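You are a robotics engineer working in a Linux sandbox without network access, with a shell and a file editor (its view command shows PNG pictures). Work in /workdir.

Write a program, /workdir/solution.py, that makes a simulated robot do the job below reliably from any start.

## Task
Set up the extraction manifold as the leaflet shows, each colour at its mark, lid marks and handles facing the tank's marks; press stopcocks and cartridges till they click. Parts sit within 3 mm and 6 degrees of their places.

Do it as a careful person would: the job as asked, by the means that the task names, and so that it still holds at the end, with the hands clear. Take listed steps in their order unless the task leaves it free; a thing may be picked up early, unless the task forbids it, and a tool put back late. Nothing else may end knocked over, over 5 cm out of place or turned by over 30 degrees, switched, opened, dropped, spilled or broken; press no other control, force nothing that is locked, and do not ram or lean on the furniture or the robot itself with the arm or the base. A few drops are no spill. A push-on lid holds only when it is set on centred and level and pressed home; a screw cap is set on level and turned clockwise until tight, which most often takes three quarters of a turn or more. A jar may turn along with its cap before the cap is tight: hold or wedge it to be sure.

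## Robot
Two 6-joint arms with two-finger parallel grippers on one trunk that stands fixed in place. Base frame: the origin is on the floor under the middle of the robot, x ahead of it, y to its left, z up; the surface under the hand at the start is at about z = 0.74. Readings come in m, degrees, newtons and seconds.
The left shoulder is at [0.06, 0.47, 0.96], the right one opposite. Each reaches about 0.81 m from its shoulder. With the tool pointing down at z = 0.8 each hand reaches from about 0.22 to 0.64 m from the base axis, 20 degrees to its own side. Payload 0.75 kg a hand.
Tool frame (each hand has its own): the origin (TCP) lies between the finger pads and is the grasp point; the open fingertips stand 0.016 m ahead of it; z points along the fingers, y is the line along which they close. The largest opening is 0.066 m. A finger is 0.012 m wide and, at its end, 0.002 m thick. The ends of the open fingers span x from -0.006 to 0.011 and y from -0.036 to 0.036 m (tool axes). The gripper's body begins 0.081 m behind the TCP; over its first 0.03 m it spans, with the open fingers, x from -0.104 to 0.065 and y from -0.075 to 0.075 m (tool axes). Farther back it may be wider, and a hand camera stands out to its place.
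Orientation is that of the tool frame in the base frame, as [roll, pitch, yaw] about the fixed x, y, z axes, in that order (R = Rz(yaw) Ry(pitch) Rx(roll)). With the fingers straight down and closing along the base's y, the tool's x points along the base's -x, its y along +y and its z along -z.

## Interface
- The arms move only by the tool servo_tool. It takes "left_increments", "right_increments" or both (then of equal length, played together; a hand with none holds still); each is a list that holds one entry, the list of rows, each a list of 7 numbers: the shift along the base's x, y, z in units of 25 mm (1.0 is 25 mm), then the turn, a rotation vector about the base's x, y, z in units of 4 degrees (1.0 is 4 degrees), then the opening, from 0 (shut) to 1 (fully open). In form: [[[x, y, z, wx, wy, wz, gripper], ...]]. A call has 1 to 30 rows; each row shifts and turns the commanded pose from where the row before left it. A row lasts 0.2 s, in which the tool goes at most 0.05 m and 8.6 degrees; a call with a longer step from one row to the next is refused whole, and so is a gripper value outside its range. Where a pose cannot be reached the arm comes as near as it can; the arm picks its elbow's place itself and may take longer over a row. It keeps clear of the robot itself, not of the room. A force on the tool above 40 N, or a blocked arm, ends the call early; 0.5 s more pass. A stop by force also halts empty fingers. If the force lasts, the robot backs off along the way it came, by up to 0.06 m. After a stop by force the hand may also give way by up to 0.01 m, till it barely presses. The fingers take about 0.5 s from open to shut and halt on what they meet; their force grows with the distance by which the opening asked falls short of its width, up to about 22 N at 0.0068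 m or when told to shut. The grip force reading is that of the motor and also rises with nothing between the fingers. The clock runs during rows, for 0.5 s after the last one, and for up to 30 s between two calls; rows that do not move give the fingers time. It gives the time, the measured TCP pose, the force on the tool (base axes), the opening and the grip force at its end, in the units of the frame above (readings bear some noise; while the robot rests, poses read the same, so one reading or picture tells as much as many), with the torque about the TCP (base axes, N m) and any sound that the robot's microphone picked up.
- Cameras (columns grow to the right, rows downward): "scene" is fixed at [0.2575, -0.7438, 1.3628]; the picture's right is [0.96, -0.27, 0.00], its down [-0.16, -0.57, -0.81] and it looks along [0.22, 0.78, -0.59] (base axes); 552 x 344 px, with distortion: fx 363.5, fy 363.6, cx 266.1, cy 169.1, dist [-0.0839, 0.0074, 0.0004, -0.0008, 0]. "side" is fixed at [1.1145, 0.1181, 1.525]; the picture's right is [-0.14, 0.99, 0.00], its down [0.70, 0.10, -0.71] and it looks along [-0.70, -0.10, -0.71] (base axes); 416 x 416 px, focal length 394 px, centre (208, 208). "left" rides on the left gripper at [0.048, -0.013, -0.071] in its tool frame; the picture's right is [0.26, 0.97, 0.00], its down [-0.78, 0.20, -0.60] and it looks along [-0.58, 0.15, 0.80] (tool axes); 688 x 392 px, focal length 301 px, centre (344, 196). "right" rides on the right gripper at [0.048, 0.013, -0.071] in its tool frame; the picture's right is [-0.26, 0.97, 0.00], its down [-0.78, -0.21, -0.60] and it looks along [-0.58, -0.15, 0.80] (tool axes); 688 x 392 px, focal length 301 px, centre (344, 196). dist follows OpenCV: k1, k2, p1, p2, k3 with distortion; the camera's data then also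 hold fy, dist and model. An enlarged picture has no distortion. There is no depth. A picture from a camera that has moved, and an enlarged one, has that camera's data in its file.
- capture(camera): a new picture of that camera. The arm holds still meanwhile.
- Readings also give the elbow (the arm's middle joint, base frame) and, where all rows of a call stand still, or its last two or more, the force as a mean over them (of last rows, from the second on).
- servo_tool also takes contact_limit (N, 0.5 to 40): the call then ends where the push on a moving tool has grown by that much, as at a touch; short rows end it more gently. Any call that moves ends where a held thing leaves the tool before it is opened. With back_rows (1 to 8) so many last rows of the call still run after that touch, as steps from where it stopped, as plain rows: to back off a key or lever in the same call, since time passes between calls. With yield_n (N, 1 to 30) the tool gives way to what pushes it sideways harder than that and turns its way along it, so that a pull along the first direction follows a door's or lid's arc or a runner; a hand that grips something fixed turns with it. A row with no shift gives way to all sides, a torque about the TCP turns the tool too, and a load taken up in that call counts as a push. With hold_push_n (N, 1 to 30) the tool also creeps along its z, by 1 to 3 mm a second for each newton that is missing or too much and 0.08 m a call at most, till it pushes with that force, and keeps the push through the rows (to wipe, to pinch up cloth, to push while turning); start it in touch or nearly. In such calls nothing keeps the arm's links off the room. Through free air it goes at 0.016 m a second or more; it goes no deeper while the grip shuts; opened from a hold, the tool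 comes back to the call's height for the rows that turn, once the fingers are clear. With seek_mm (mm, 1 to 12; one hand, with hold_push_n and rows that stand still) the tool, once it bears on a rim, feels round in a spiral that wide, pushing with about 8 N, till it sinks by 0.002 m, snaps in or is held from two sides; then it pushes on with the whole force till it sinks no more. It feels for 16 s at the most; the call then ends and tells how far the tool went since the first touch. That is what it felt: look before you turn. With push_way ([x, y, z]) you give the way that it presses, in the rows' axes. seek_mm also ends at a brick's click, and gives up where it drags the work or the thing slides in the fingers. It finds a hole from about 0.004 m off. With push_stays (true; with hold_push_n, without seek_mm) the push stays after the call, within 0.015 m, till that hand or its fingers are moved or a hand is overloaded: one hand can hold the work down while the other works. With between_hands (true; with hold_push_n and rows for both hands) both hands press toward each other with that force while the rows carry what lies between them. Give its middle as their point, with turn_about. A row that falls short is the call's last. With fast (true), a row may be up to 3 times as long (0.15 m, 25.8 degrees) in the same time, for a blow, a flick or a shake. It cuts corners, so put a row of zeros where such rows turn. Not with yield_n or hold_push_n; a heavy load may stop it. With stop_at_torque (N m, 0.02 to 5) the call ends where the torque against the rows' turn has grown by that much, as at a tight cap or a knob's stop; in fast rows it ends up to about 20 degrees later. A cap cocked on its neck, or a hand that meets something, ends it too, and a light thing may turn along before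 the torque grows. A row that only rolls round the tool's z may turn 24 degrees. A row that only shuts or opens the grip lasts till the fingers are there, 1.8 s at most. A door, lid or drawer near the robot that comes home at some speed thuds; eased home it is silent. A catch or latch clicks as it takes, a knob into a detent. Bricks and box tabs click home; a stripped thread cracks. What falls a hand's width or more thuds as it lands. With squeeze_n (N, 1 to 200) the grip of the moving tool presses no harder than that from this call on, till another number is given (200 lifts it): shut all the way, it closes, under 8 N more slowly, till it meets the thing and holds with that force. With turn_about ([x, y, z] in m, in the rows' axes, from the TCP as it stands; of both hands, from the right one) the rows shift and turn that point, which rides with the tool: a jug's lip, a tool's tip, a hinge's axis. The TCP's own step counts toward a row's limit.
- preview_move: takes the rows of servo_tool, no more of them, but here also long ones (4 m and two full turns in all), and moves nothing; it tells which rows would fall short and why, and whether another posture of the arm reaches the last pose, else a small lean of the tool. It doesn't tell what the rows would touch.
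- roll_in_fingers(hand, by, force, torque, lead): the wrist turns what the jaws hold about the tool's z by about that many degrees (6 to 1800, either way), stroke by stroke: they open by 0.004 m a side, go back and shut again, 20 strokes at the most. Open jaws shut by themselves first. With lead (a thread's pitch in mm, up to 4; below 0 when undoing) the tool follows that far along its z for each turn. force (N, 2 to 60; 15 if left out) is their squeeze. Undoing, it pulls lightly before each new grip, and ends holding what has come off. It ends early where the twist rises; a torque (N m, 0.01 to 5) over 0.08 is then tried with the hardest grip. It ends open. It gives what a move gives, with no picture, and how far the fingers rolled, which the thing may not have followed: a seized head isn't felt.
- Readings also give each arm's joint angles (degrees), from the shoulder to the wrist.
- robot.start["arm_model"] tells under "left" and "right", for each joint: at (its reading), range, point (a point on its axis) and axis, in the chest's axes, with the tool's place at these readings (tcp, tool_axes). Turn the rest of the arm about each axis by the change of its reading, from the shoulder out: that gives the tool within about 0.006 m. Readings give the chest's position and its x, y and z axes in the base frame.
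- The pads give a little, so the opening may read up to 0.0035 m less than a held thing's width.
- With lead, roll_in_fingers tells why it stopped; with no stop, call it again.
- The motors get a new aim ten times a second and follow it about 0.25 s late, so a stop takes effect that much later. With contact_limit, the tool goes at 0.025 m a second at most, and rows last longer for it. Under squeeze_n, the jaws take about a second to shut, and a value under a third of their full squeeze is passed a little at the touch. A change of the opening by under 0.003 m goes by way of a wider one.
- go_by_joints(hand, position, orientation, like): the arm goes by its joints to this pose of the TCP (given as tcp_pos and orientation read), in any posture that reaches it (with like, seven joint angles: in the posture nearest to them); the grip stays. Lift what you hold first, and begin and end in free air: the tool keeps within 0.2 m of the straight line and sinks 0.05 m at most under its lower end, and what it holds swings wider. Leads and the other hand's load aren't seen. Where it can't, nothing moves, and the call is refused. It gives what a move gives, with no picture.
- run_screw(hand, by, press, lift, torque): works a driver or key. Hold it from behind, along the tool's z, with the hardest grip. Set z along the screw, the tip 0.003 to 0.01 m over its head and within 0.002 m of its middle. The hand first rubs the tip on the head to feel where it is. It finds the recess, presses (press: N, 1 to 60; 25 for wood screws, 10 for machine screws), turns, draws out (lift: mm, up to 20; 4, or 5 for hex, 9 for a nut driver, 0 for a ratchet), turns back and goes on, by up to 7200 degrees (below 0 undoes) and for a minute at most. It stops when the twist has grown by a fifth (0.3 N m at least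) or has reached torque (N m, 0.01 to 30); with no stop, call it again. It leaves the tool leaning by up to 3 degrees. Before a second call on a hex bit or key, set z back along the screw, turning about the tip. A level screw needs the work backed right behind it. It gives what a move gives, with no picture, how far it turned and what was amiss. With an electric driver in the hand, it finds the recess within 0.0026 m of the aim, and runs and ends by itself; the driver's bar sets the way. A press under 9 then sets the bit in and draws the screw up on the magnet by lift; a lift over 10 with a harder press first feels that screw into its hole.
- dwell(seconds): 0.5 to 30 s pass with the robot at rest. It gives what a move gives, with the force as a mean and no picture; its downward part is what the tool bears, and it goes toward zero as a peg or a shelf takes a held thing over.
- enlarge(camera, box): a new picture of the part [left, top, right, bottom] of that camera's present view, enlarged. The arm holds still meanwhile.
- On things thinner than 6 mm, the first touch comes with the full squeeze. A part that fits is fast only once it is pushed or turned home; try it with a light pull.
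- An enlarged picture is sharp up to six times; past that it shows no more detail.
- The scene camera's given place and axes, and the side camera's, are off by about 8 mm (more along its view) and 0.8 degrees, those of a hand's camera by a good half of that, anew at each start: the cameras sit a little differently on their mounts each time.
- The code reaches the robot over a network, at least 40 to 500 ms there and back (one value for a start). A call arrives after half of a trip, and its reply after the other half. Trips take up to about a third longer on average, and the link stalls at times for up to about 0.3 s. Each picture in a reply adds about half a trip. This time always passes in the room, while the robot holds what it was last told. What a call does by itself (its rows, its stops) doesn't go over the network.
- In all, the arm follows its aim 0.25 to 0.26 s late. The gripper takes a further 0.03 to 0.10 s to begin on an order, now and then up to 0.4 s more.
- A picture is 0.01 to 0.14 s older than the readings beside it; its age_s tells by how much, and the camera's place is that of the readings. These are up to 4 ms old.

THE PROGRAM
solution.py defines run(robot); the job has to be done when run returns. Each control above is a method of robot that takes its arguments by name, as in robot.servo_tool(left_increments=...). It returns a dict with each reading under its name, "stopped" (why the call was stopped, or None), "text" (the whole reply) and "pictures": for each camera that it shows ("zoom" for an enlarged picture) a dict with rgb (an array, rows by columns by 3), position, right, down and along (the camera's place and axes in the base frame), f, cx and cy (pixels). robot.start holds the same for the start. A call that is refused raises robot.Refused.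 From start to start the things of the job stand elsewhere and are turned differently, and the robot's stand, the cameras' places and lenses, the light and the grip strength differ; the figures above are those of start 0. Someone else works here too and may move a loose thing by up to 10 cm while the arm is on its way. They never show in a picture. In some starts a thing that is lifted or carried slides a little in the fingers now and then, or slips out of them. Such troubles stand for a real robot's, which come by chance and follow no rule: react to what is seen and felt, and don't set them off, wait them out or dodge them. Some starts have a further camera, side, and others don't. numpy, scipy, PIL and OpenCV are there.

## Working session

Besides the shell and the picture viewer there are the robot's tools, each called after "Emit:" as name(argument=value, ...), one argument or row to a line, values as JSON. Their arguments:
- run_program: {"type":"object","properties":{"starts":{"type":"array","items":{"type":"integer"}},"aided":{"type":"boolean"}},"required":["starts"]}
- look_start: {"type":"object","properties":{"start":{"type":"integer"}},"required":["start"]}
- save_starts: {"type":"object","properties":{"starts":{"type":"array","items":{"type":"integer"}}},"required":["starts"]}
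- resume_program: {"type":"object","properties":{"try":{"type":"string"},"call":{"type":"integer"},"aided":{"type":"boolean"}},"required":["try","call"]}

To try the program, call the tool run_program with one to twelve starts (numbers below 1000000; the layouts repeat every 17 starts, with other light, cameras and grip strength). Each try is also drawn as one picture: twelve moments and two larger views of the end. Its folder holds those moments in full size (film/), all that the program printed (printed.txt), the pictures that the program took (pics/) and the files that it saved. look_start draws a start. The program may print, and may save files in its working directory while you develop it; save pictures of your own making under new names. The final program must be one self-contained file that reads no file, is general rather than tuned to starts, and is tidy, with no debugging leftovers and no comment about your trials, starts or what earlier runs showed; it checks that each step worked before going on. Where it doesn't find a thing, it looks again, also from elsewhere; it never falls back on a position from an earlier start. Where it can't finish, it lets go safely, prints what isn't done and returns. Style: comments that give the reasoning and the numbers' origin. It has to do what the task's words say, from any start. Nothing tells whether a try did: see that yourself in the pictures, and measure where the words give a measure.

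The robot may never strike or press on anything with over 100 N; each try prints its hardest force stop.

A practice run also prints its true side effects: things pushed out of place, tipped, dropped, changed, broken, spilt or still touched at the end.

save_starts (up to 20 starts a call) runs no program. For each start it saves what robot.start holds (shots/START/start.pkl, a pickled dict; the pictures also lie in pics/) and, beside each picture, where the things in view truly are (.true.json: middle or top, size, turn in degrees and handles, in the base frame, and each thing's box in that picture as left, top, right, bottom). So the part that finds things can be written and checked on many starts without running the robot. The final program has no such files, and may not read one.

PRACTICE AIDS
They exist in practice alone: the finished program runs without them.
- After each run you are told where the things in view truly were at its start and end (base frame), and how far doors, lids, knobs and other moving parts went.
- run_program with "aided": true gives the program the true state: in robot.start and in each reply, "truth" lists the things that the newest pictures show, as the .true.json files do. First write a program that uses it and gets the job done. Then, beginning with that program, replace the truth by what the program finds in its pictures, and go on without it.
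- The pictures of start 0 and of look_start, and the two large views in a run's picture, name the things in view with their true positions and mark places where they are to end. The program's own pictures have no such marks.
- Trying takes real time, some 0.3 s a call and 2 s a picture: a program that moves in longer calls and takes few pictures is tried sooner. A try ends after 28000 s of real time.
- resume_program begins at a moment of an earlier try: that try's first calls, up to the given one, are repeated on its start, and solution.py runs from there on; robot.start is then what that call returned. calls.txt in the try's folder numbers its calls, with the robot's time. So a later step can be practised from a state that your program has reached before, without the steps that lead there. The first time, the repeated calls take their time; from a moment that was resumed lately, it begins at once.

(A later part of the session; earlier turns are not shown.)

```bash
cd /workdir; cat src/i_plan.py src/j_parts.py
```

```text
# ------------------------------------------------------------------------------------------
# Choosing grasps. A part must be taken as it lies and set down upright, far from the shoulders,
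# so one grasp seldom serves for both. Then it goes from hand to hand, once or twice.
# ------------------------------------------------------------------------------------------

APPROACH = 45 * MM  # the straight last stretch toward a grasp
EASY_ROOM = 5 * MM  # about twice what the hand misses its aim by
HANDOVER_COST, STOPOVER_COST, HOPELESS = 1.5, 2.5, 50
AROUND = 24         # grasps round an axis, 15 degrees apart


def strain(value, easy, impossible):
    """A cost: none while the value is easy, up to 1 at the impossible, and infinite beyond."""
    share = np.nan_to_num((easy - value) / (easy - impossible), nan=2)
    return np.where(share > 1, np.inf, np.maximum(share, 0) ** 2)


def reach(arm, hands):
    """Cost of passing through a few hand poses, given along the stack's last axis."""
    q = np.nan_to_num(arm.linkage.posture(hands), nan=np.pi)
    margin = np.minimum(q - JOINT_RANGE[0], JOINT_RANGE[1] - q).min(-1)
    # A nearly straight elbow or wrist needs large joint moves for small corrections.
    cost = (strain(margin / DEG, 19, 4) + strain(q[..., 2] / DEG, 50, 26)
            + 0.08 * (q[..., 3] ** 2 + 0.5 * q[..., 5] ** 2))
    return cost.max(-1) + strain(np.ptp(q, axis=-2).max(-1) / DEG, 30, 70)


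class Grasps:
    """Hand poses in a part's frame, each with the width gripped and a cost."""

    def __init__(self, poses, widths, costs):
        self.poses = poses.reshape(-1, 4, 4)
        self.widths, self.costs = [np.broadcast_to(v, poses.shape[:-2]).ravel() for v in (widths, costs)]

    @staticmethod
    def joined(sets):
        return Grasps(*map(np.concatenate, zip(*[(grasps.poses, grasps.widths, grasps.costs) for grasps in sets])))

    def __getitem__(self, index):
        return Grasps(self.poses[index], self.widths[index], self.costs[index])

    def plus(self, costs):
        return Grasps(self.poses, self.widths, self.costs + costs)

    def shunning(self, grasp):
        """With that grasp and those like it made dearer."""
        unlike = np.linalg.norm((self.poses - grasp.poses)[:, :3] * [1, 1, 1, 50], axis=(1, 2))
        return self.plus(np.clip(1 - unlike, 0, 0.7))

    def cheapest(self, count):
        order = np.argsort(self.costs, kind="stable")[:count]
        return self[order[np.isfinite(self.costs[order])]]


def round_grasps(x, height, width, leans, cost=0.0, deep=4, around=np.arange(AROUND) * 360 / AROUND):
    """Grasps across an upright cylinder (mm). Lean 0 comes from above, 90 from the side; the hand's
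    camera may be on either side, and the fingertips reach deep beyond the axis."""
    lean, flip, side = np.meshgrid(leans, [0, 180], around, indexing="ij")
    poses = (shift(x * MM, 0, height * MM) @ turn(2, side * DEG) @ turn(1, (180 - lean) * DEG)
             @ turn(2, flip * DEG) @ shift(z=deep * MM))
    return Grasps(poses, width * MM, cost)


class Relay:
    """The ways to pass a part from grasps of one arm to grasps of the other. costs begins as a
    hopeful guess from reach alone; check() works one pair out in full."""
    TURNS = Rotation.random(500, random_state=0).as_matrix()

    def __init__(self, cell, part, giver, given, taken):
        self.cell, self.part, self.arms, self.sets = cell, part, (giver, cell.other(giver)), (given, taken)
        ahead = max(0.36, cell.bench[0, 0] + 0.08)  # over the bench, in case it falls
        self.sites = shift(np.resize([ahead, ahead + 0.08], len(self.TURNS)), 0, 1.0 + part.shape.radius / 2)
        self.sites[:, :3, :3] = self.TURNS
        self.sites = self.sites @ shift(*-part.shape.middle)
        self.reaches = [reach(arm, (self.sites @ grasps.poses[:, None])[:, :, None]).astype(np.float32)
                        for arm, grasps in zip(self.arms, self.sets)]
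        facing = angle_between(given.poses[:, None, :3, 2], taken.poses[:, :3, 2]) / DEG
        along = np.abs(given.poses[:, None, :3, 3] - taken.poses[:, :3, 3]).max(-1)
        self.fixed = given.costs[:, None] + taken.costs + strain(facing, 110, 55) + strain(along, 12 * MM, 6 * MM)
        self.costs = self.fixed + [(row + self.reaches[1]).min(1) for row in self.reaches[0]]
        self.checked = {}

    def check(self, i, j):
        pair = self.sets[0][i], self.sets[1][j]
        between = inverse(pair[0].poses[0]) @ pair[1].poses[0]
        spare, backs = 2 * self.part.spare, shift(z=np.array([0, -0.2, -0.5]) * APPROACH)
        room = ROOMY
        for holder, mover, pose in ((pair[0], pair[1], between), (pair[1], pair[0], inverse(between))):
            still = [(Hand.at(holder.widths[0]).body, np.eye(4))]
            for gap, poses in ((mover.widths[0], pose[None]), (mover.widths[0] + spare, pose @ backs)):
                hand = Hand.at(gap)
                if room > 0:
                    room = min(room, self.cell.room(carry(poses, hand.points), hand.radii, still, bench=False).min())
        cost, site = self.fixed[i, j] + 2 * strain(room, EASY_ROOM, 1 * MM), None
        if np.isfinite(cost):
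            sites = self.sites[np.argsort(self.reaches[0][i] + self.reaches[1][j])[:6]]
            extra = np.zeros(len(sites))
            for arm, grasp in zip(self.arms, pair):
                hands, hand = (sites @ grasp.poses[0])[:, None] @ shift(z=[-APPROACH, 0]), Hand.at(WIDE_OPEN / 2)
                room = self.cell.room(carry(hands, hand.points[::5]), hand.radii[::5], self.cell.obstacles([self.part]))
                extra += reach(arm, hands) + strain(room.min(1), ROOMY, ROOMY / 2)
            cost, site = cost + extra.min(), sites[extra.argmin()]
        self.costs[i, j], self.checked[i, j] = cost, site


class Plan:
    """How a part gets to its seat: the first grasp and, unless that will do, the site to which the
    part is taken, for the other hand's grasp or else to be laid down there."""

    def __init__(self, cost=np.inf, arm=None, grasp=None, next_grasp=None, site=None):
        self.cost, self.arm, self.grasp, self.next_grasp, self.site = cost, arm, grasp, next_grasp, site

    def __lt__(self, other):
        return self.cost < other.cost


class Planner:
    def __init__(self, cell):
        self.cell = cell
        self.finishes = {}

    def crowding(self, part, hands, widths, costs, graze=0.0):
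        """The costs with what it adds that the opened hand comes near other things at these poses.
        The fingertips may come nearer by graze to what is under them."""
        obstacles, room = self.cell.obstacles([part]), np.where(np.isfinite(costs), ROOMY, 0)
        for width in np.unique(widths):
            hand = Hand.at(part.opening(width))
            raised = np.outer(np.interp(hand.points[:, 2], [-20 * MM, -5 * MM], [0, graze]), UP)
            # A thin sample of the hand's points comes first, as it rules out most poses.
            for k, stride in [(0, 15), (0, 1)] + [(k, 3) for k in range(1, hands.shape[1])]:
                left = np.flatnonzero((widths == width) & (room > 0))
                for some in np.array_split(left, len(left) // (60 * stride) + 1) if len(left) else ():
                    points = carry(hands[some, k], hand.points[::stride]) + raised[::stride]
                    found = Cell.room(points, hand.radii[::stride], obstacles, most=EASY_ROOM)
                    room[some] = np.minimum(room[some], found)
        return costs + 2 * strain(room, EASY_ROOM, 0.5 * MM)

    def picking(self, arm, part, grasps, pose):
        """Cost of taking the part with each grasp from this pose, or of laying it there."""
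        at = pose @ grasps.poses
        way = at[:, None] @ shift(z=np.array([0, -0.4, -1]) * APPROACH)
        costs = reach(arm, np.concatenate([way, (shift(z=part.lift) @ at)[:, None]], 1))
        costs[np.isinf(grasps.costs)] = np.inf
        return self.crowding(part, way, grasps.widths, costs, 2.5 * MM)  # the soft arm touches the bench gently

    def placing(self, arm, part, at, widths):
        """Cost of seating the part with the hand ending at each of these poses in the frame of its base."""
        way = part.base.pose @ shift(z=np.array([0, 0.15, 0.4, 1]) * part.hover) @ at[:, None]
        return self.crowding(part, way[:, :3], np.broadcast_to(widths, len(at)), reach(arm, way))

    def finishing(self, arm, part):
        """Cost of seating the part with each of its grasps, in the best of its seats."""
        key = arm, part, len(self.cell.manifold())
        base, costs = self.finishes.get(key, (None, None))
        if base is None or np.abs(base - part.base.pose).max() > 0.012:
            grasps = part.grasps
            costs, seating = np.full(len(grasps.costs), np.inf), part.seating(grasps.poses)
            stride = AROUND if part.round else 1
            for seat, penalty in zip(part.seats[::stride], part.seat_costs[::stride]):
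                tried = np.flatnonzero(np.isfinite(seating + grasps.costs) & (costs > penalty))
                if len(tried):
                    found = self.placing(arm, part, seat @ grasps.poses[tried], grasps.widths[tried])
                    costs[tried] = np.minimum(costs[tried], found + penalty)
                if part.round:
                    costs = np.repeat(costs.reshape(-1, AROUND).min(1), AROUND)
            self.finishes[key] = base, costs = part.base.pose, costs + seating
        return costs

    def seat_for(self, arm, part):
        """The best seat for the part as the arm holds it, and its cost."""
        grasp = inverse(arm.in_hand)
        if part.plugged:
            return part.seat @ turn(2, part.round * part.spin), 0.0
        costs = self.placing(arm, part, part.seats @ grasp, arm.gap) + part.seat_costs + part.seating(grasp)
        return part.seats[costs.argmin()], costs.min()

    def relayed(self, part, arm, sets):
        """The best plan through these sets of grasps, held by the arm and the other one in turn."""
        if not all(len(grasps.costs) for grasps in sets):
            return Plan()
        relays = [Relay(self.cell, part, giver, given, taken)
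                  for giver, given, taken in zip((arm, self.cell.other(arm)), sets, sets[1:])]
        best = Plan()
        for count in range(2500):
            totals = relays[0].costs.min(0) + (relays[1].costs.min(1) if len(relays) > 1 else 0)
            j = totals.argmin()
            if totals[j] + HANDOVER_COST * len(relays) >= best.cost or (count > 300 and best.arm):
                break
            pairs = [(relays[0].costs[:, j].argmin(), j)] + [(j, relay.costs[j].argmin()) for relay in relays[1:]]
            for relay, pair in zip(relays, pairs):
                if pair not in relay.checked:
                    relay.check(*pair)
            cost = sum(relay.costs[pair] for relay, pair in zip(relays, pairs)) + HANDOVER_COST * len(relays)
            if cost < best.cost:
                best = Plan(cost - 1e-6, arm, sets[0][pairs[0][0]], sets[1][j], relays[0].checked[pairs[0]])
        return best

    def carrying(self, part):
        """The best plan in which the part is not laid down on the way."""
        cell, grasps, holder = self.cell, part.grasps, self.cell.holder(part)
        ends = {arm: grasps.plus(self.finishing(arm, part)) for arm in cell.arms}
        starts = self.holds(part)
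        if holder:  # a little keener on the grasp in hand than on a fresh one, so that it isn't passed to and fro
            plans = [Plan(self.seat_for(holder, part)[1] - 1, holder, starts[holder])]
        else:
            direct = {arm: end.plus(self.picking(arm, part, end, part.pose)).cheapest(1) for arm, end in ends.items()}
            plans = [Plan()] + [Plan(best.costs[0], arm, best) for arm, best in direct.items() if len(best.costs)]
        for handovers, (arm, start) in itertools.product((1, 2), starts.items()):
            start = start.plus(0 if part.light else 2 * STOPOVER_COST)  # a heavy part is rather laid down
            last = ends[cell.other(arm) if handovers == 1 else arm].cheapest(250)
            least = np.min(start.costs, initial=np.inf) + np.min(last.costs, initial=np.inf) + HANDOVER_COST * handovers
            if not part.plugged and least + 0.7 * handovers < min(plans).cost:
                plans.append(self.relayed(part, arm, [start] + [self.middles(part)] * (handovers - 1) + [last]))
        return min(plans)

    def plan(self, part):
        plan = self.carrying(part)
        least = min(self.finishing(arm, part).min() for arm in self.cell.arms) + 2 * HANDOVER_COST * part.light
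        if plan.cost > least + STOPOVER_COST and not part.plugged:
            plan = min(plan, self.stopover(part))
        return plan

    def middles(self, part):
        return part.grasps.plus(self.cell.random.uniform(0, 0.5, len(part.grasps.costs))).cheapest(150)

    def holds(self, part):
        """For each arm, the best ways to hold the part as it is now, whatever is to follow."""
        holder, holds = self.cell.holder(part), {}
        if holder:
            return {holder: Grasps(inverse(holder.in_hand), holder.gap, 0.0)}
        for arm in self.cell.arms:
            holds[arm] = part.grasps.plus(self.picking(arm, part, part.grasps, part.pose))
            if part.round:  # all grasps round its axis lead on alike, so only the best of each ring counts
                rings = holds[arm].costs.reshape(-1, AROUND)
                holds[arm] = holds[arm].plus(np.where(rings > rings.min(1, keepdims=True), np.inf, 0).ravel())
        if part.light and min(grasps.costs.min() for grasps in holds.values()) > 1.2:
            for arm in holds:
                far = part.far_grasps.plus(self.picking(arm, part, part.far_grasps, part.pose))
                holds[arm] = Grasps.joined([holds[arm], part.by_pads(far.cheapest(600))])
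        return {arm: grasps.cheapest(120) for arm, grasps in holds.items() if np.isfinite(grasps.costs).any()}

    def free_places(self, part):
        """Poses of the part just over the bench or a board, clear of all else; those near the middle come first."""
        cell, holder, obstacles = self.cell, self.cell.holder(part), self.cell.obstacles([part])
        # Well off the bench's edge, and short of the boxes that stand along its far side.
        low, high = cell.bench[0] + 0.04, np.minimum(cell.bench[1] - 0.04, cell.bench[0] + (0.48, np.inf))
        # It is laid as it would lie by itself, or else hung straight down from the fingers and left to topple.
        attitudes = [rest for rest in part.rests if abs(rest[2, 2]) < 0.9] or part.rests
        for k in range(20000):
            hung = holder and part.light and k > 600 and k % 2
            pose = turn(1, np.pi) @ holder.in_hand if hung else cell.random.choice(attitudes)
            pose = turn(2, cell.random.uniform(0, 2 * np.pi)) @ pose
            pose[:2, 3] = (low + high) / 2 + (high - low) * cell.random.uniform(-0.5, 0.5, 2) * min(0.5 + k / 1000, 1)
            if holder and not part.light and k < 100:  # a heavy part that is slipping is best put down close by
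                nearby = part.pose[:2, 3] + cell.random.normal(0, 2 * MM * k, 2)
                pose = shift(*nearby) @ turn(2, heading(part.pose[:3, 0]))
            pose[2, 3] += BENCH + 1.5 * MM - carry(pose, part.shape.corners)[:, 2].min()
            skin = carry(pose, part.shape.skin[::3])
            if any((np.abs(carry(inverse(board.pose), skin)) < board.shape.half)[:, :2].all()
                   for board in cell.boards if not board.lost):
                pose[2, 3] += BOARD_TOP * MM
                skin[:, 2] = np.maximum(skin[:, 2], BENCH + 13 * MM) + BOARD_TOP * MM
            if (skin[:, :2].clip(low, high) == skin[:, :2]).all() and cell.room(skin, 0, obstacles, False) > 12 * MM:
                yield pose

    def layings(self, part):
        """Plans that lay the part down somewhere else."""
        holds = {arm: grasps for arm, grasps in self.holds(part).items() if len(grasps.costs)}
        for site in itertools.islice(self.free_places(part), 500 * bool(holds)):
            options = [(arm, grasps.plus(self.picking(arm, part, grasps, site))) for arm, grasps in holds.items()]
            plan = min(Plan(grasps.costs.min() + STOPOVER_COST, arm, grasps.cheapest(1), site=site)
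                       for arm, grasps in options)
            if plan < Plan():
                yield plan

    def stopover(self, part):
        """The best plan to lay the part down, with what it costs to go on from there."""
        onward = {arm: part.grasps.plus(0 if part.light else self.finishing(arm, part)) for arm in self.cell.arms}
        choices = []
        for plan in self.layings(part):
            hope = min(grasps.plus(self.picking(arm, part, grasps, plan.site)).costs.min()
                       for arm, grasps in onward.items())
            choices.append((plan.cost + min(hope, HOPELESS), plan))
            if sum(cost < HOPELESS for cost, _ in choices) == 20:
                break
        plans = [plan for _, plan in sorted(choices)[:4]]
        for plan in plans:
            with self.cell.supposing(part, plan.site):
                plan.cost += min(self.carrying(part).cost, HOPELESS)
        return min(plans, default=Plan())

    def making_way(self, part, origin):
        """The best plan to slide the tank off a part that it hems in, to within 5 cm and 30 degrees of its origin."""
        cell, tank, plans = self.cell, self.cell.tank, [Plan()]
        others, holds = cell.obstacles(cell.manifold()), self.holds(tank)
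        for far, way, spin in itertools.product((30, 40), turn(2, np.arange(0, 360, 20) * DEG), (0, -11, 11, -22, 22)):
            site = shift(*far * MM * way[:3, 0]) @ origin @ turn(2, spin * DEG)
            if cell.room(carry(site, tank.shape.skin), 0, others, bench=False) > 5 * MM:
                with cell.supposing(tank, site):
                    cost = min((grasps.costs[0] for grasps in self.holds(part).values()), default=np.inf)
                    cost += 3 * strain(np.linalg.norm(tank.middle - carry(origin, tank.shape.middle)) / MM, 38, 48)
                    for arm, grasps in holds.items() if np.isfinite(cost) else ():
                        grasps = grasps.plus(self.picking(arm, tank, grasps, site) + cost + (far + abs(spin)) / 100)
                        plans.append(Plan(grasps.costs.min(), arm, grasps.cheapest(1), site=site))
        return min(plans)

    def vantages(self, arm, part, count=3000):
        """Joint angles, each with a cost, from which the arm's camera looks at the part crosswise to the other one."""
        cell, other = self.cell, self.cell.other(arm)
        target = part.pose[:3, 3]
        around, roll = cell.random.uniform(0, 2 * np.pi, (2, count))
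        slant, far = cell.random.uniform(25, 75, count) * DEG, cell.random.uniform(0.17, 0.3, count) + part.shape.radius
        # The target is put 18 degrees up in the picture, above the fingers.
        cameras = (shift(*target) @ turn(2, around) @ turn(1, np.pi - slant) @ turn(2, roll) @ shift(z=-far)
                   @ turn(0, -18 * DEG))
        hands = cameras @ inverse(arm.linkage.lens)
        joints = arm.linkage.posture(hands)
        parallel = unit(target - cameras[:, :3, 3]) @ unit(target - other.linkage.camera(other.joints)[:3, 3])
        costs = reach(arm, hands[:, None]) + parallel ** 2 + 0.3 * np.nan_to_num(np.abs(joints - arm.joints)).max(1)
        for k in np.argsort(costs)[:min(500, np.isfinite(costs).sum())]:
            if cell.room_along(arm, joints[k][None])[0] > 0.9 * ROOMY:
                yield joints[k], costs[k]


# ------------------------------------------------------------------------------------------
# The parts: where each belongs, how it may lie about, and how it may be held.
# ------------------------------------------------------------------------------------------

class Part(Thing):
    """A thing to be set into its base. Heights are counted up from its seat there, in mm as given."""
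    light = False   # goes easily from hand to hand
    round = False   # any turn about its axis will do
    stopcock = None  # of a part that is pressed till it clicks: itself, or the one that it goes into
    spare = 5 * MM  # how far the open fingers stand off it
    lift = 40 * MM  # raises it clear of where it was
    plunge = 7 * MM  # how far it is aimed below a rim, to find out whether it passes
    spins = (0,)    # the turns (degrees) in which it sits right
    rests = [np.eye(4)]  # the poses in which it may lie on the bench
    droops = (4, -4, 8, -8, 15, -15)  # how far (degrees) it may have tipped lengthwise since it was last seen
    doubtful_spins = ()  # by how much it may be turned otherwise than it was seen to be
    drops = (0,)    # heights from which it may be let slide down, where the fingers cannot follow

    def __init__(self, name, shape, grasps, base=None, seat=(0, 0), catches=(0,), hover=45, **more):
        """catches: the heights at which some edge of it must pass a rim; hover: where it is clear of all."""
        super().__init__(name, shape, **more)
        self.base, self.catches, self.hover = base, np.array(catches) * MM, hover * MM
        spins = np.arange(AROUND) * 360 / AROUND if self.round else self.spins
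        drop, spin = [v.ravel() for v in np.meshgrid(self.drops, spins, indexing="ij")]
        self.seat = shift(seat[0] * MM, 0, seat[1] * MM)
        self.seats = shift(z=drop * MM) @ self.seat @ turn(2, spin * DEG)
        self.seat_costs = (drop / 14) ** 2
        # How it may come to rest if it falls at its seat: in it, on a rim, or with one end on a rim.
        self.snags = [self.seat @ shift(z=height) for height in np.r_[0, self.catches]]
        self.snags += [self.seat @ shift(z=catch / 2) @ turn(1, end * np.arcsin(catch / 2 / shape.half[0]))
                       for catch in self.catches for end in (-1, 1) if not self.light]
        self.foot = shape.corners[shape.corners[:, 2] < 1 * MM]
        if base:  # the stretch of the base's plate that is to be in view when the part goes in
            stretch = np.r_[shape.half[0] + 20 * MM, 1, 1]
            self.surroundings = base.plate.corners.clip(self.seat[:3, 3] - stretch, self.seat[:3, 3] + stretch)
        self.grasps, self.far_grasps = self.by_pads(grasps), grasps[:0]

    def by_pads(self, grasps):
        """The grasps, with those ruled out in which more of the hand than its pads would touch the part."""
        room = np.zeros(len(grasps.costs))
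        for width in np.unique(grasps.widths):
            some = grasps.widths == width
            points = carry(grasps.poses[some], Hand.at(width + 3 * MM).points[::2])
            room[some] = Cell.room(points, 0, [(self.shape, np.eye(4))], bench=False, most=1 * MM)
        return grasps.plus(np.where(room < 0.5 * MM, np.inf, 0))

    @property
    def spin(self):
        """How far it is turned from the tank's marks."""
        return heading((inverse(self.base.pose) @ self.pose)[:3, 0])

    @property
    def home(self):
        """Its pose when seated, turned as it is now."""
        return self.base.pose @ self.seat @ turn(2, self.spin)

    def opening(self, width):
        return min(width + 2 * self.spare, WIDE_OPEN)

    def seating(self, grasps):
        """What it costs to seat it with these grasps, apart from reach and room."""
        return strain(angle_between(grasps[..., :3, 2], -UP) / DEG, 0, 110)


class Tank(Part):
    """It is only ever slid aside."""
    lift = 0.0

    def __init__(self):
        # The open fingers clear it by only 3 mm a side, so they best come steeply, by the shortest way along it.
        grasps = [round_grasps(x, TANK_RIM - 7, 60, [lean], abs(x) / 200 + (lean / 45) ** 2, around=(0, 180))
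                  for x in (-105, -90, -45, 0, 45, 90) for lean in range(0, 80, 10)]
        shape = tank_shape()
        super().__init__("tank", shape, Grasps.joined(grasps), plate=shape.solids[0], flat=True)


class Rack(Part):
    spare, lift, spins, drops = 2.5 * MM, 100 * MM, (0, 180), (0, 6, 12, 18, 25)

    def __init__(self, tank):
        # By one post, closing along the rack: held across, it would swing down between the pads.
        grasps = [round_grasps(x, POST_TOP - down, 12, range(0, 70, 10), abs(skew) / 60, around=(90 + skew, 270 + skew))
                  for x in span(2 * POST_X) for skew in range(-20, 30, 10) for down in (8, 13, 18)]
        shape, rim = rack_shape(), TANK_RIM - TANK_FLOOR
        super().__init__("rack", shape, Grasps.joined(grasps), tank, (0, TANK_FLOOR), (rim, rim - 15, rim - 47),
                         rim + 25, plate=shape.solids[2])

    def seating(self, grasps):
        """With only the end of its post between the pads, it droops more and more."""
        return super().seating(grasps) + 4 * strain(POST_TOP - grasps[..., 2, 3] / MM, 22, 7)


class Lid(Part):
    lift, plunge = 70 * MM, 10 * MM  # its legs' ends are rounded

    def __init__(self, tank):
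        # Best across its middle: held by a port, it droops by some degrees.
        shape, grasps = lid_shape(), [round_grasps(0, LID_TOP - 3, 60, range(0, 70, 10), around=(0, 180))]
        grasps += [round_grasps(x, PORT_TOP - 3.5, 11.5, range(0, 70, 10), 1.2, deep=1) for x in (-20, 20)]
        # Should it fall on its back or its side, it is taken from below or by an edge, and passed to the other hand.
        grasps += [round_grasps(x, LID_UNDERSIDE + 3, 60, range(120, 190, 10), around=(0, 180)) for x in (-20, 20)]
        edge = round_grasps(0, 22, 10, range(0, 70, 15), around=(0, 180))
        grasps += [Grasps(shift(x * MM, 0, (LID_TOP - 5) * MM) @ turn(0, side * DEG) @ edge.poses, edge.widths, 1.0)
                   for x in (-25, 25) for side in (-90, 90)]
        super().__init__("lid", shape, Grasps.joined(grasps), tank, (0, TANK_RIM - LID_UNDERSIDE), (22,),
                         plate=shape.solids[0])


class SmallPart(Part):
    light, droops = True, ()
    lying = ()  # the tilts and rolls (degrees) in which it comes to rest, and in how many headings to try each
    waists = ()  # where it may be held: height and width (mm), the least and most lean (degrees), and a cost

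    def __init__(self, kind, colour, shape, base, height, catches, hover=45):
        grasps = self.grasps_every(360 // AROUND, 4)
        super().__init__(f"{COLOURS[colour]} {kind}", shape, grasps, base, (SEATS[colour], height), catches, hover)
        self.colour, self.far_grasps = colour, self.grasps_every(5, 1.5).plus(0.4)
        self.tint = [solid for solid in shape.solids if solid.paint == colour][-1].corners.mean(0)
        rests = [turn(2, 2 * np.pi * k / count) @ turn(0, tilt * DEG) @ turn(2, roll * DEG)
                 for tilt, roll, count in self.lying for k in range(count)]
        self.rests = [shift(z=-carry(rest, shape.corners)[:, 2].min()) @ rest for rest in rests]

    def grasps_every(self, degrees, deep):
        """At the edge of an arm's reach the fingers come slantwise, which takes finer steps and a shallower grip."""
        return Grasps.joined([round_grasps(0, height, width, range(least, most + 1, degrees), cost, deep,
                                           range(0, 360, degrees)) for height, width, least, most, cost in self.waists])


class Tube(SmallPart):
    round, spare, lift, drops = True, 3.5 * MM, 90 * MM, (0, 6, 12, 18, 25, 32)
    lying = (0, 0, 1), (90, 0, 18)
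    waists = (75, 16, 0, 90, 0), (75, 16, 7, 60, 0), (50, 16, 45, 120, 0)

    def __init__(self, colour, rack):
        super().__init__("tube", colour, tube_shape(colour), rack, RACK_FLOOR,
                         (RACK_DECK - RACK_FLOOR, 18 - RACK_FLOOR), hover=115)

    def seating(self, grasps):
        """A camera that looks straight down the tube sees nothing of its band."""
        return super().seating(grasps) + strain(np.linalg.norm(carry(grasps, LENS)[..., :2], axis=-1), 20 * MM, -1 * MM)


class Stopcock(SmallPart):
    lying = (124, 0, 18), (90, 0, 18), (41, 0, 18), (90, 90, 18), (90, -90, 18), (90, 180, 12), (180, 0, 12), (0, 0, 12)
    doubtful_spins = range(30, 360, 30)  # its handle may have been hidden
    waists = (26, 12, 0, 120, 0), (11, 13, 60, 180, 0)

    def __init__(self, colour, lid):
        super().__init__("stopcock", colour, stopcock_shape(colour), lid, PORT_TOP - PLUG, (PLUG,))
        self.stopcock = self


class Cartridge(SmallPart):
    round = True
    lying = (88, 0, 48), (0, 0, 1), (180, 0, 1)
    waists = (22, 16, 45, 135, 0), (52, 16, 45, 135, 0.5)

    def __init__(self, stopcock):
        super().__init__("cartridge", stopcock.colour, cartridge_shape(stopcock.colour), stopcock.base,
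                         PORT_TOP + STOPCOCK_TOP - 2 * PLUG, (PLUG,))
        self.stopcock = stopcock
```

```bash
cd /workdir; cat src/g_cell.py src/k_steps.py
```

```text
# ------------------------------------------------------------------------------------------
# The work cell: what is where, looking at it, and moving through it without touching anything.
# ------------------------------------------------------------------------------------------

ROOMY = 20 * MM  # more room than this is not told apart
FOUND = 0.5      # the merit from which a fit is believed


class Thing:
    def __init__(self, name, shape, plate=None, flat=False):
        self.name, self.shape = name, shape
        self.plate = plate  # the level oblong by which a large thing is first spotted
        self.flat = flat    # known to stand flat on the bench
        self.pose = None
        self.lost = True    # not seen yet, or no longer seen at that pose
        self.overlooked = 0   # in so many whole searches; each makes the next one less strict
        self.handled = False  # has been lifted, and so may have fallen
        self.offered = False  # has been taken to its seat
        self.plugged = False  # stands with its tip in its socket, clicked or not
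        self.seated = False

    @property
    def middle(self):
        return carry(self.pose, self.shape.middle)

    @property
    def corners(self):
        return carry(self.pose, self.shape.corners)

    @property
    def prior(self):
        """How well its pose, when no hand holds it, is known before a new look."""
        return belief(15, 2, 0.2, 6) if self.flat or (self.seated and self.plate) else belief(10, 3, 6, 8)

    def resting(self):
        """Its pose if it stood level, and how sure that is: others may stand on a board or half on it."""
        level = shift(*self.pose[:2, 3], BENCH + (0 if self.flat else 4 * MM)) @ turn(2, heading(self.pose[:3, 0]))
        return level, belief(1e3, 0.3, 0.1, 1e3) if self.flat else belief(1e3, 6, 10, 1e3)


class Cell:
    def __init__(self, robot):
        self.arms = self.left, self.right = Arm(robot, "left"), Arm(robot, "right")
        self.tank = Tank()
        self.rack, self.lid = Rack(self.tank), Lid(self.tank)
        self.boards = [Thing(name, shape, shape.solids[0], flat=True) for name, shape in
                       (("tube board", tube_board_shape()), ("cartridge board", cartridge_board_shape()))]
        self.leaflet = Thing("leaflet", leaflet_shape(), LEAFLET_FOOT, flat=True)
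        self.tubes = [Tube(colour, self.rack) for colour in COLOURS]
        self.stopcocks = [Stopcock(colour, self.lid) for colour in COLOURS]
        self.cartridges = [Cartridge(stopcock) for stopcock in self.stopcocks]
        self.large = [self.tank, self.lid, self.rack] + self.boards + [self.leaflet]
        self.small = self.tubes + self.stopcocks + self.cartridges
        self.bench = None  # the least and the most x and y of its top
        self.random = np.random.default_rng(0)

    def other(self, arm):
        return self.left if arm is self.right else self.right

    def holder(self, thing):
        return next((arm for arm in self.arms if arm.load is thing), None)

    def known(self, but=()):
        return [thing for thing in self.large + self.small if thing.pose is not None and thing not in but]

    def manifold(self):
        return [self.tank] + [part for part in self.known() if part.seated or part.plugged]

    def place(self, thing, pose, alone=False):
        """Note a new pose of the thing; what is assembled with it goes along."""
        if thing.pose is not None and thing in self.manifold() and not alone:
            change = pose @ inverse(thing.pose)
            for other in self.manifold():
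                other.pose, other.lost = change @ other.pose, False
        thing.pose, thing.lost = pose, False
        arm = self.holder(thing)
        if arm:
            arm.in_hand = inverse(arm.hand) @ pose

    @contextlib.contextmanager
    def supposing(self, thing, pose):
        """Think for a while of the thing as lying at this pose."""
        holder, poses = self.holder(thing), {other: other.pose for other in self.known()}
        if holder:
            holder.load = None
        self.place(thing, pose)
        try:
            yield
        finally:
            for other in poses:
                other.pose = poses[other]
            if holder:
                holder.load = thing

    def lose(self, thing):
        for other in self.manifold() if thing in self.manifold() else [thing]:
            other.lost = True

    @property
    def missing_clicks(self):
        return sum(part.seated for part in self.stopcocks + self.cartridges) - self.left.clicks - self.right.clicks

    # ---- keeping clear ----

    def obstacles(self, but=(), arm=None):
        """(shape, pose) of all known things but some, and of an arm."""
        found = [(thing.shape, thing.pose) for thing in self.known(but)] + [(TRUNK, np.eye(4))]
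        if arm:
            found += [(Hand.at(arm.gap).body, arm.hand), (FOREARM_SHAPE, arm.linkage.base @ links(arm.joints)[1])]
        return found

    @staticmethod
    def room(points, radii, obstacles, bench=True, most=ROOMY):
        """For each set of balls (sets by points by 3), the least distance to the obstacles and the bench."""
        flat = points.reshape(-1, 3)
        far = most + np.max(radii)
        distances = np.minimum(flat[:, 2] - BENCH if bench else far, np.full(len(flat), far))
        x, y, z = np.ascontiguousarray(flat.T)
        low, high = np.array([x.min(), y.min(), z.min()]), np.array([x.max(), y.max(), z.max()])
        for shape, pose in obstacles:
            middle, half = carry(pose, shape.middle), np.abs(pose[:3, :3]) @ shape.half + far
            if (middle - half < high).all() and (middle + half > low).all():
                near = np.flatnonzero(np.abs(z - middle[2]) < half[2])
                near = near[(np.abs(x[near] - middle[0]) < half[0]) & (np.abs(y[near] - middle[1]) < half[1])]
                distances[near] = np.minimum(distances[near], shape.distances(carry(inverse(pose), flat[near]), far))
        return np.minimum((distances.reshape(points.shape[:-1]) - radii).min(-1), most)

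    def room_along(self, arm, path):
        """The room that the arm and its load have at each of these joint angles."""
        obstacles = self.obstacles([arm.load], self.other(arm))
        hand, hands = Hand.at(max(arm.gap, arm.opening)), arm.linkage.hand(path)
        points, radii = hand.points[::2], hand.radii[::2]
        if arm.load:
            skin = carry(arm.in_hand, arm.load.shape.skin)
            points, radii = np.r_[points, skin], np.r_[radii, np.zeros(len(skin))]
        forearm = carry(arm.linkage.base @ links(path)[1], np.outer(np.linspace(0, FOREARM, 12), UP))
        return np.minimum(self.room(carry(hands, points), radii, obstacles), self.room(forearm, 40 * MM, obstacles))

    def go(self, arm, goal):
        """Move to the joint angles: directly, by a raised way, or by a detour."""
        start = arm.joints
        ends = self.room_along(arm, np.array([start, goal]))

        def passable(corners):
            path = np.vstack([arm.joint_line(a, b, 0.5) for a, b in zip(corners, corners[1:])])
            rows = np.arange(len(path))
            # Where an end is tight, the room may grow gradually from there.
            needed = np.minimum(np.minimum(ends[0] + 2 * MM * rows, ends[1] + 2 * MM * rows[::-1]), ROOMY) - 4 * MM
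            return all((self.room_along(arm, path[k::3]) > needed[k::3]).all() for k in range(min(3, len(path))))

        def ways():
            if arm.load:  # should it slip out, it is to fall on the bench, not far, and the right way up
                yield from (arm.carrying_way(goal, rise * MM) for rise in (0, 30, 60, 100, 150))
            yield []
            raised = np.array([0, -1, 0, 0, 0.6, 0]) * DEG
            for a, b in sorted(itertools.product((0, 7, 15, 28), repeat=2), key=sum)[1:]:
                yield [start + a * raised] * (a > 0) + [goal + b * raised] * (b > 0)
            for k in range(80):
                spread = np.array([8, 10, 15, 15, 15, 15]) * DEG * (1 + k / 40)
                yield [end + 18 * raised + self.random.normal(0, spread) for end in (start, goal)]

        for vias in ways():
            corners = [start] + [np.clip(via, *JOINT_RANGE * 0.96) for via in vias] + [goal]
            if passable(corners):
                arm.follow(np.vstack([arm.joint_line(a, b) for a, b in zip(corners, corners[1:])]))
                return
        raise Trouble(f"no free way for the {arm.side} arm")

    def park(self, arm):
        """Out to the arm's own side, high, fingers down, unless it is about there."""
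        if arm.hand[1, 3] * arm.mirror > -0.3 or arm.hand[2, 3] < 1.04:
            self.go(arm, np.array([20 * arm.mirror, -25, 105, 0, 90, -20 * arm.mirror]) * DEG)

    # ---- looking ----

    def view(self, arm, points=None, margin=0.0):
        """A picture enlarged to the points with a margin (m) round them, or else the whole picture."""
        box = None
        if points is not None:
            whole = View(arm.wide, arm.linkage.camera(arm.joints))
            pixels, depth = whole.project(points)
            border = (margin * whole.focal / depth)[:, None]
            low, high = np.clip([(pixels - border).min(0), (pixels + border).max(0)], 0, whole.size)
            size = whole.size * np.clip(((high - low) / whole.size).max(), 1 / 6, 1)  # sharp up to six times
            if size[0] < 0.9 * whole.size[0]:
                corner = np.clip((low + high - size) / 2, 0, whole.size - size - 0.01)
                box = np.r_[corner, corner + size]
        return self.view_of(arm, arm.picture(box))

    def view_of(self, arm, picture):
        view = View(picture, arm.linkage.camera(arm.joints), arm.gains)
        other = self.other(arm)
        view.arm, view.joints = arm, arm.joints
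        view.hands = view.screens = [(Hand.at(arm.gap).screen, arm.hand), (Hand.at(other.gap).body, other.hand)]
        return view

    def screen(self, view, thing=None, pose=None):
        """Let all else that may stand before the thing hide it in the view; with a pose, as if it stood there."""
        mates = self.manifold() if pose is not None and thing in self.manifold() else []
        view.screens = view.hands + [(t.shape, pose @ inverse(thing.pose) @ t.pose if t in mates else t.pose)
                                     for t in self.known([thing]) if t in mates or not t.lost]
        return view

    def fit(self, view, thing, reach, prior=None, pose=None):
        """Fit the thing in the view, within reach of the pose or else of where it is thought to be."""
        self.screen(view, thing)
        prior, pose = thing.prior if prior is None else prior, thing.pose if pose is None else pose
        if not reach:
            return refine(view, thing.shape, pose, prior, 0.8 * MM)
        guess = slide(view, thing.shape, pose, reach, max(1 * MM, reach / 20), level=False)[0]
        guesses = [guess] + [pose] * bool(apart(guess, pose)[0] > 2 * MM)
        fit = max((refine(view, thing.shape, guess, prior, 3 * MM, pose) for guess in guesses), key=lambda f: f.merit)
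        return refine(view, thing.shape, fit.pose, prior, 1.5 * MM, pose)

    def reconsider(self, views, part, reach, prior):
        """A fit only finds small changes. Take the part to have swung or drooped in the fingers where that
        explains the views clearly better, or to be turned about its axis where its handle shows so."""
        def fits_at(pose):
            return [self.fit(view, part, reach, prior, pose) for view in views]

        def take_best(poses, evidence):
            best = 3 + sum(max(evidence(fit), 0) for fit in fits_at(part.pose))
            for pose in poses:
                total = sum(evidence(fit) for fit in fits_at(pose) if fit.sound)
                if total > best:
                    best = total
                    self.place(part, pose, alone=True)

        holder = self.holder(part)
        if holder and min(fit.support for fit in fits_at(part.pose)) < 0.75:
            pads = shift(*inverse(holder.in_hand)[:3, 3])
            take_best([holder.hand @ turn(1, swing * DEG) @ holder.in_hand for swing in (15, -15, 30, -30, 50, -50)]
                      + [part.pose @ pads @ turn(1, droop * DEG) @ inverse(pads) for droop in part.droops],
                      lambda fit: fit.evidence)
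        if part.doubtful_spins:
            take_best(part.pose @ turn(2, np.array(part.doubtful_spins) * DEG), lambda fit: fit.colour_evidence)


# ------------------------------------------------------------------------------------------
# Taking, passing on and letting go.
# ------------------------------------------------------------------------------------------

EMPTY = 4 * MM  # shut fingers that read less than this hold none of the parts


def held_prior(arm):
    """How well a held part's pose is known: the pads centre it, but it may slide and swing between them."""
    frame = np.kron(np.eye(2), arm.hand[:3, :3])
    return frame @ np.diag(np.r_[np.array([3, 1, 3]) * MM, np.array([4, 10, 4]) * DEG] ** -2.0) @ frame.T


class Handler:
    def __init__(self, cell, finder):
        self.cell, self.finder = cell, finder

    def sight(self, arm, part):
        """A close look at the part; tells whether it was about as thought."""
        before = part.pose @ shift(*part.shape.middle)
        if not (self.sight_held if self.cell.holder(part) else self.sight_lying)(arm, part):
            raise Trouble(f"the {part.name} is not where it was thought to be")
        distance, angle = apart(before, part.pose @ shift(*part.shape.middle))
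        return distance < 9 * MM and angle < 10 * DEG

    def sight_lying(self, arm, part):
        cell = self.cell
        view = cell.view(arm, part.corners, 15 * MM)
        fit = cell.fit(view, part, 15 * MM)
        if part.light and (fit.merit < 0.72 or fit.colour_evidence < 0):
            pixel = view.project(carry(part.pose, part.tint))[0]
            other = self.finder.try_rests(view, part, pixel, part.corners[:, 2].min())
            fit = other if other.merit > SPOTTED and other.evidence > fit.evidence + 5 else fit
        # Half hidden, a small part shows few good edges; that they lie where expected makes up for it.
        moved = np.linalg.norm(carry(fit.pose, part.shape.middle) - part.middle)
        stayed = part.light and fit.merit > 0.35 and moved < 4 * MM
        if stayed or fit.sound and (part.light or fit.count > 30 and not self.finder.intrudes(part, fit.pose)):
            cell.place(part, fit.pose)
        else:
            cell.lose(part)
        return not part.lost

    def sight_held(self, arm, part):
        """See, with either arm's camera, how the part sits in the fingers."""
        cell, holder = self.cell, self.cell.holder(part)
        if holder.gap < EMPTY:
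            raise Trouble(f"the {part.name} has slipped out")
        view = cell.view(arm, part.corners, 15 * MM)
        reach, prior = (8 * MM, held_prior(arm)) if arm is holder else (15 * MM, belief(6, 6, 6, 6))
        cell.reconsider([view], part, reach, prior)
        fit = cell.fit(view, part, reach, prior)
        if fit.sound:
            cell.place(part, fit.pose)
        return fit.sound

    def close_on(self, arm, part, grasp):
        """Grip the part; does not, and says so, if a close look shows that the grasp needs planning anew."""
        try:
            return self.reach_for(arm, part, grasp)
        except Trouble:
            part.grasps, part.far_grasps = part.grasps.shunning(grasp), part.far_grasps.shunning(grasp)
            raise

    def reach_for(self, arm, part, grasp):
        pose, width = grasp.poses[0], grasp.widths[0]
        arm.opening = part.opening(width)
        self.cell.go(arm, arm.joints_for(part.pose @ pose @ shift(z=-APPROACH)))
        covered = self.cell.lid.seated and part in self.cell.manifold()
        if not self.sight(arm, self.cell.lid if covered else part):
            return False
        target, hand = part.pose @ pose, Hand.at(arm.opening)
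        # In a tight spot, the room is shared out between the part and what stands beside it.
        fingers = carry(target, hand.points[hand.points[:, 2] > -APPROACH])
        room = Cell.room(fingers, 0, self.cell.obstacles([part]), bench=False, most=part.spare)
        arm.opening = min(arm.opening, width + max(part.spare + room, 7 * MM))
        arm.settle(target @ shift(z=-15 * MM - width / 4), 1.5 * MM, loose=target[:3, 2])
        arm.glide(target, 8 * MM)
        self.take_hold(arm, part, target, width)
        return True

    @staticmethod
    def take_hold(arm, part, target, width):
        arm.settle(target, 1.2 * MM, tries=3)
        arm.grip(0)
        if arm.gap < max(EMPTY, width / 2):
            part.plugged = False
            raise Trouble(f"the fingers missed the {part.name}")
        off_centre = (inverse(arm.hand) @ target)[1, 3]
        arm.load, arm.in_hand = part, shift(y=-off_centre) @ inverse(arm.hand) @ part.pose

    def pick(self, arm, part, grasp):
        other = self.cell.other(arm)
        self.cell.park(other)
        self.finder.scan(other)
        if part.lost or not self.close_on(arm, part, grasp):
            return False
        if part.lift and not part.plugged:
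            part.handled = True
            arm.glide(shift(z=part.lift) @ arm.hand)
        return True

    def hand_over(self, part, plan):
        cell, giver, taker = self.cell, plan.arm, self.cell.other(plan.arm)
        offer = giver.joints_for(plan.site @ plan.grasp.poses[0])
        if cell.room_along(giver, offer[None])[0] < 0.9 * ROOMY:
            cell.park(taker)
        cell.go(giver, offer)
        if not self.close_on(taker, part, plan.next_grasp):
            return False
        self.let_go(giver)
        self.withdraw(giver)
        cell.park(giver)
        return True

    def lay_down(self, arm, site):
        part, hand = arm.load, site @ inverse(arm.in_hand)
        self.cell.park(self.cell.other(arm))
        self.cell.go(arm, arm.joints_for(shift(z=part.lift) @ hand))
        arm.settle(shift(z=12 * MM) @ hand, 2 * MM)
        arm.glide(hand, 6 * MM, free=False)
        self.let_go(arm)
        self.withdraw(arm)
        self.sight(arm, part)

    def slide_tank(self, plan):
        """Drag the tank to the plan's site. The soft arm trails, so it is aimed beyond by what is still missing.
        Its waist alone is too soft to start the tank, so that is kept sliding to and fro along the arm."""
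        cell, arm, tank = self.cell, plan.arm, self.cell.tank
        if not self.pick(arm, tank, plan.grasp):
            return
        arm.load, goal, beyond = None, plan.site @ inverse(arm.in_hand), np.zeros(6)
        sways = np.outer([1, 1, -1, -1] * 2 + [0], 6 * MM * unit((goal - arm.linkage.base)[:3, 3] * [1, 1, 0]))
        for _ in range(6):
            arm.glide(nudged(goal, beyond), 6 * MM, free=False)
            arm.send(shift(*sways.T) @ arm.aim)
            missing = step_between(arm.hand, goal)
            beyond += missing * [0.7, 0.7, 0.7, 0, 0, 0.35]
            if np.linalg.norm(missing[:2]) < 3 * MM or np.isnan(arm.linkage.posture(nudged(goal, beyond))).any():
                break
        arm.glide(arm.hand, free=False)
        arm.grip(WIDE_OPEN)
        cell.place(tank, arm.hand @ arm.in_hand)
        cell.place(tank, tank.resting()[0])
        self.withdraw(arm)
        self.sight(arm, cell.lid if cell.lid.seated else tank)

    def let_go(self, arm):
        """Open wider than for taking where there is room, as the soft arm sways when it sets off."""
        part, arm.load = arm.load, None
        if part.plugged:
            part.pose = part.home
        obstacles = self.cell.obstacles([part], self.cell.other(arm))
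        for extra in (13, 9, 5, 1):
            opening = part.opening(arm.gap + extra * MM)
            if Cell.room(carry(arm.hand, Hand.at(opening).points), Hand.at(opening).radii, obstacles) > EASY_ROOM:
                break
        arm.grip(opening)

    def withdraw(self, arm):
        """Back out by the roomiest of the straight ways between backward and upward."""
        ways = []
        for share, length in itertools.product(np.linspace(0, 1, 5), (APPROACH, APPROACH / 2)):
            way = unit(share * UP - (1 - share) * arm.hand[:3, 2] + 1e-3)
            with contextlib.suppress(Trouble):
                path = arm.straight_path(shift(*way * length) @ arm.hand, 9 * MM)
                room = self.cell.room_along(arm, path)
                ways.append((3 * room.min() + room.mean() + 0.1 * length, path))
        if ways:
            arm.follow(max(ways, key=lambda way: way[0])[1])

    def get_clear(self):
        """After trouble: note what has been lost from the fingers, and back both hands into the open."""
        cell = self.cell
        for arm in sorted(cell.arms, key=lambda arm: bool(arm.load)):
            arm.grip(0 if arm.load else min(arm.gap + 10 * MM * (arm.opening == 0), WIDE_OPEN))
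            if arm.load and arm.load.plugged:
                self.let_go(arm)
            if arm.load and arm.gap < EMPTY:
                cell.lose(arm.load)
                arm.load.pose, arm.load = None, None
                arm.grip(10 * MM)
            for _ in range(3):
                if cell.room_along(arm, arm.joints[None])[0] < ROOMY / 2:
                    self.withdraw(arm)
```

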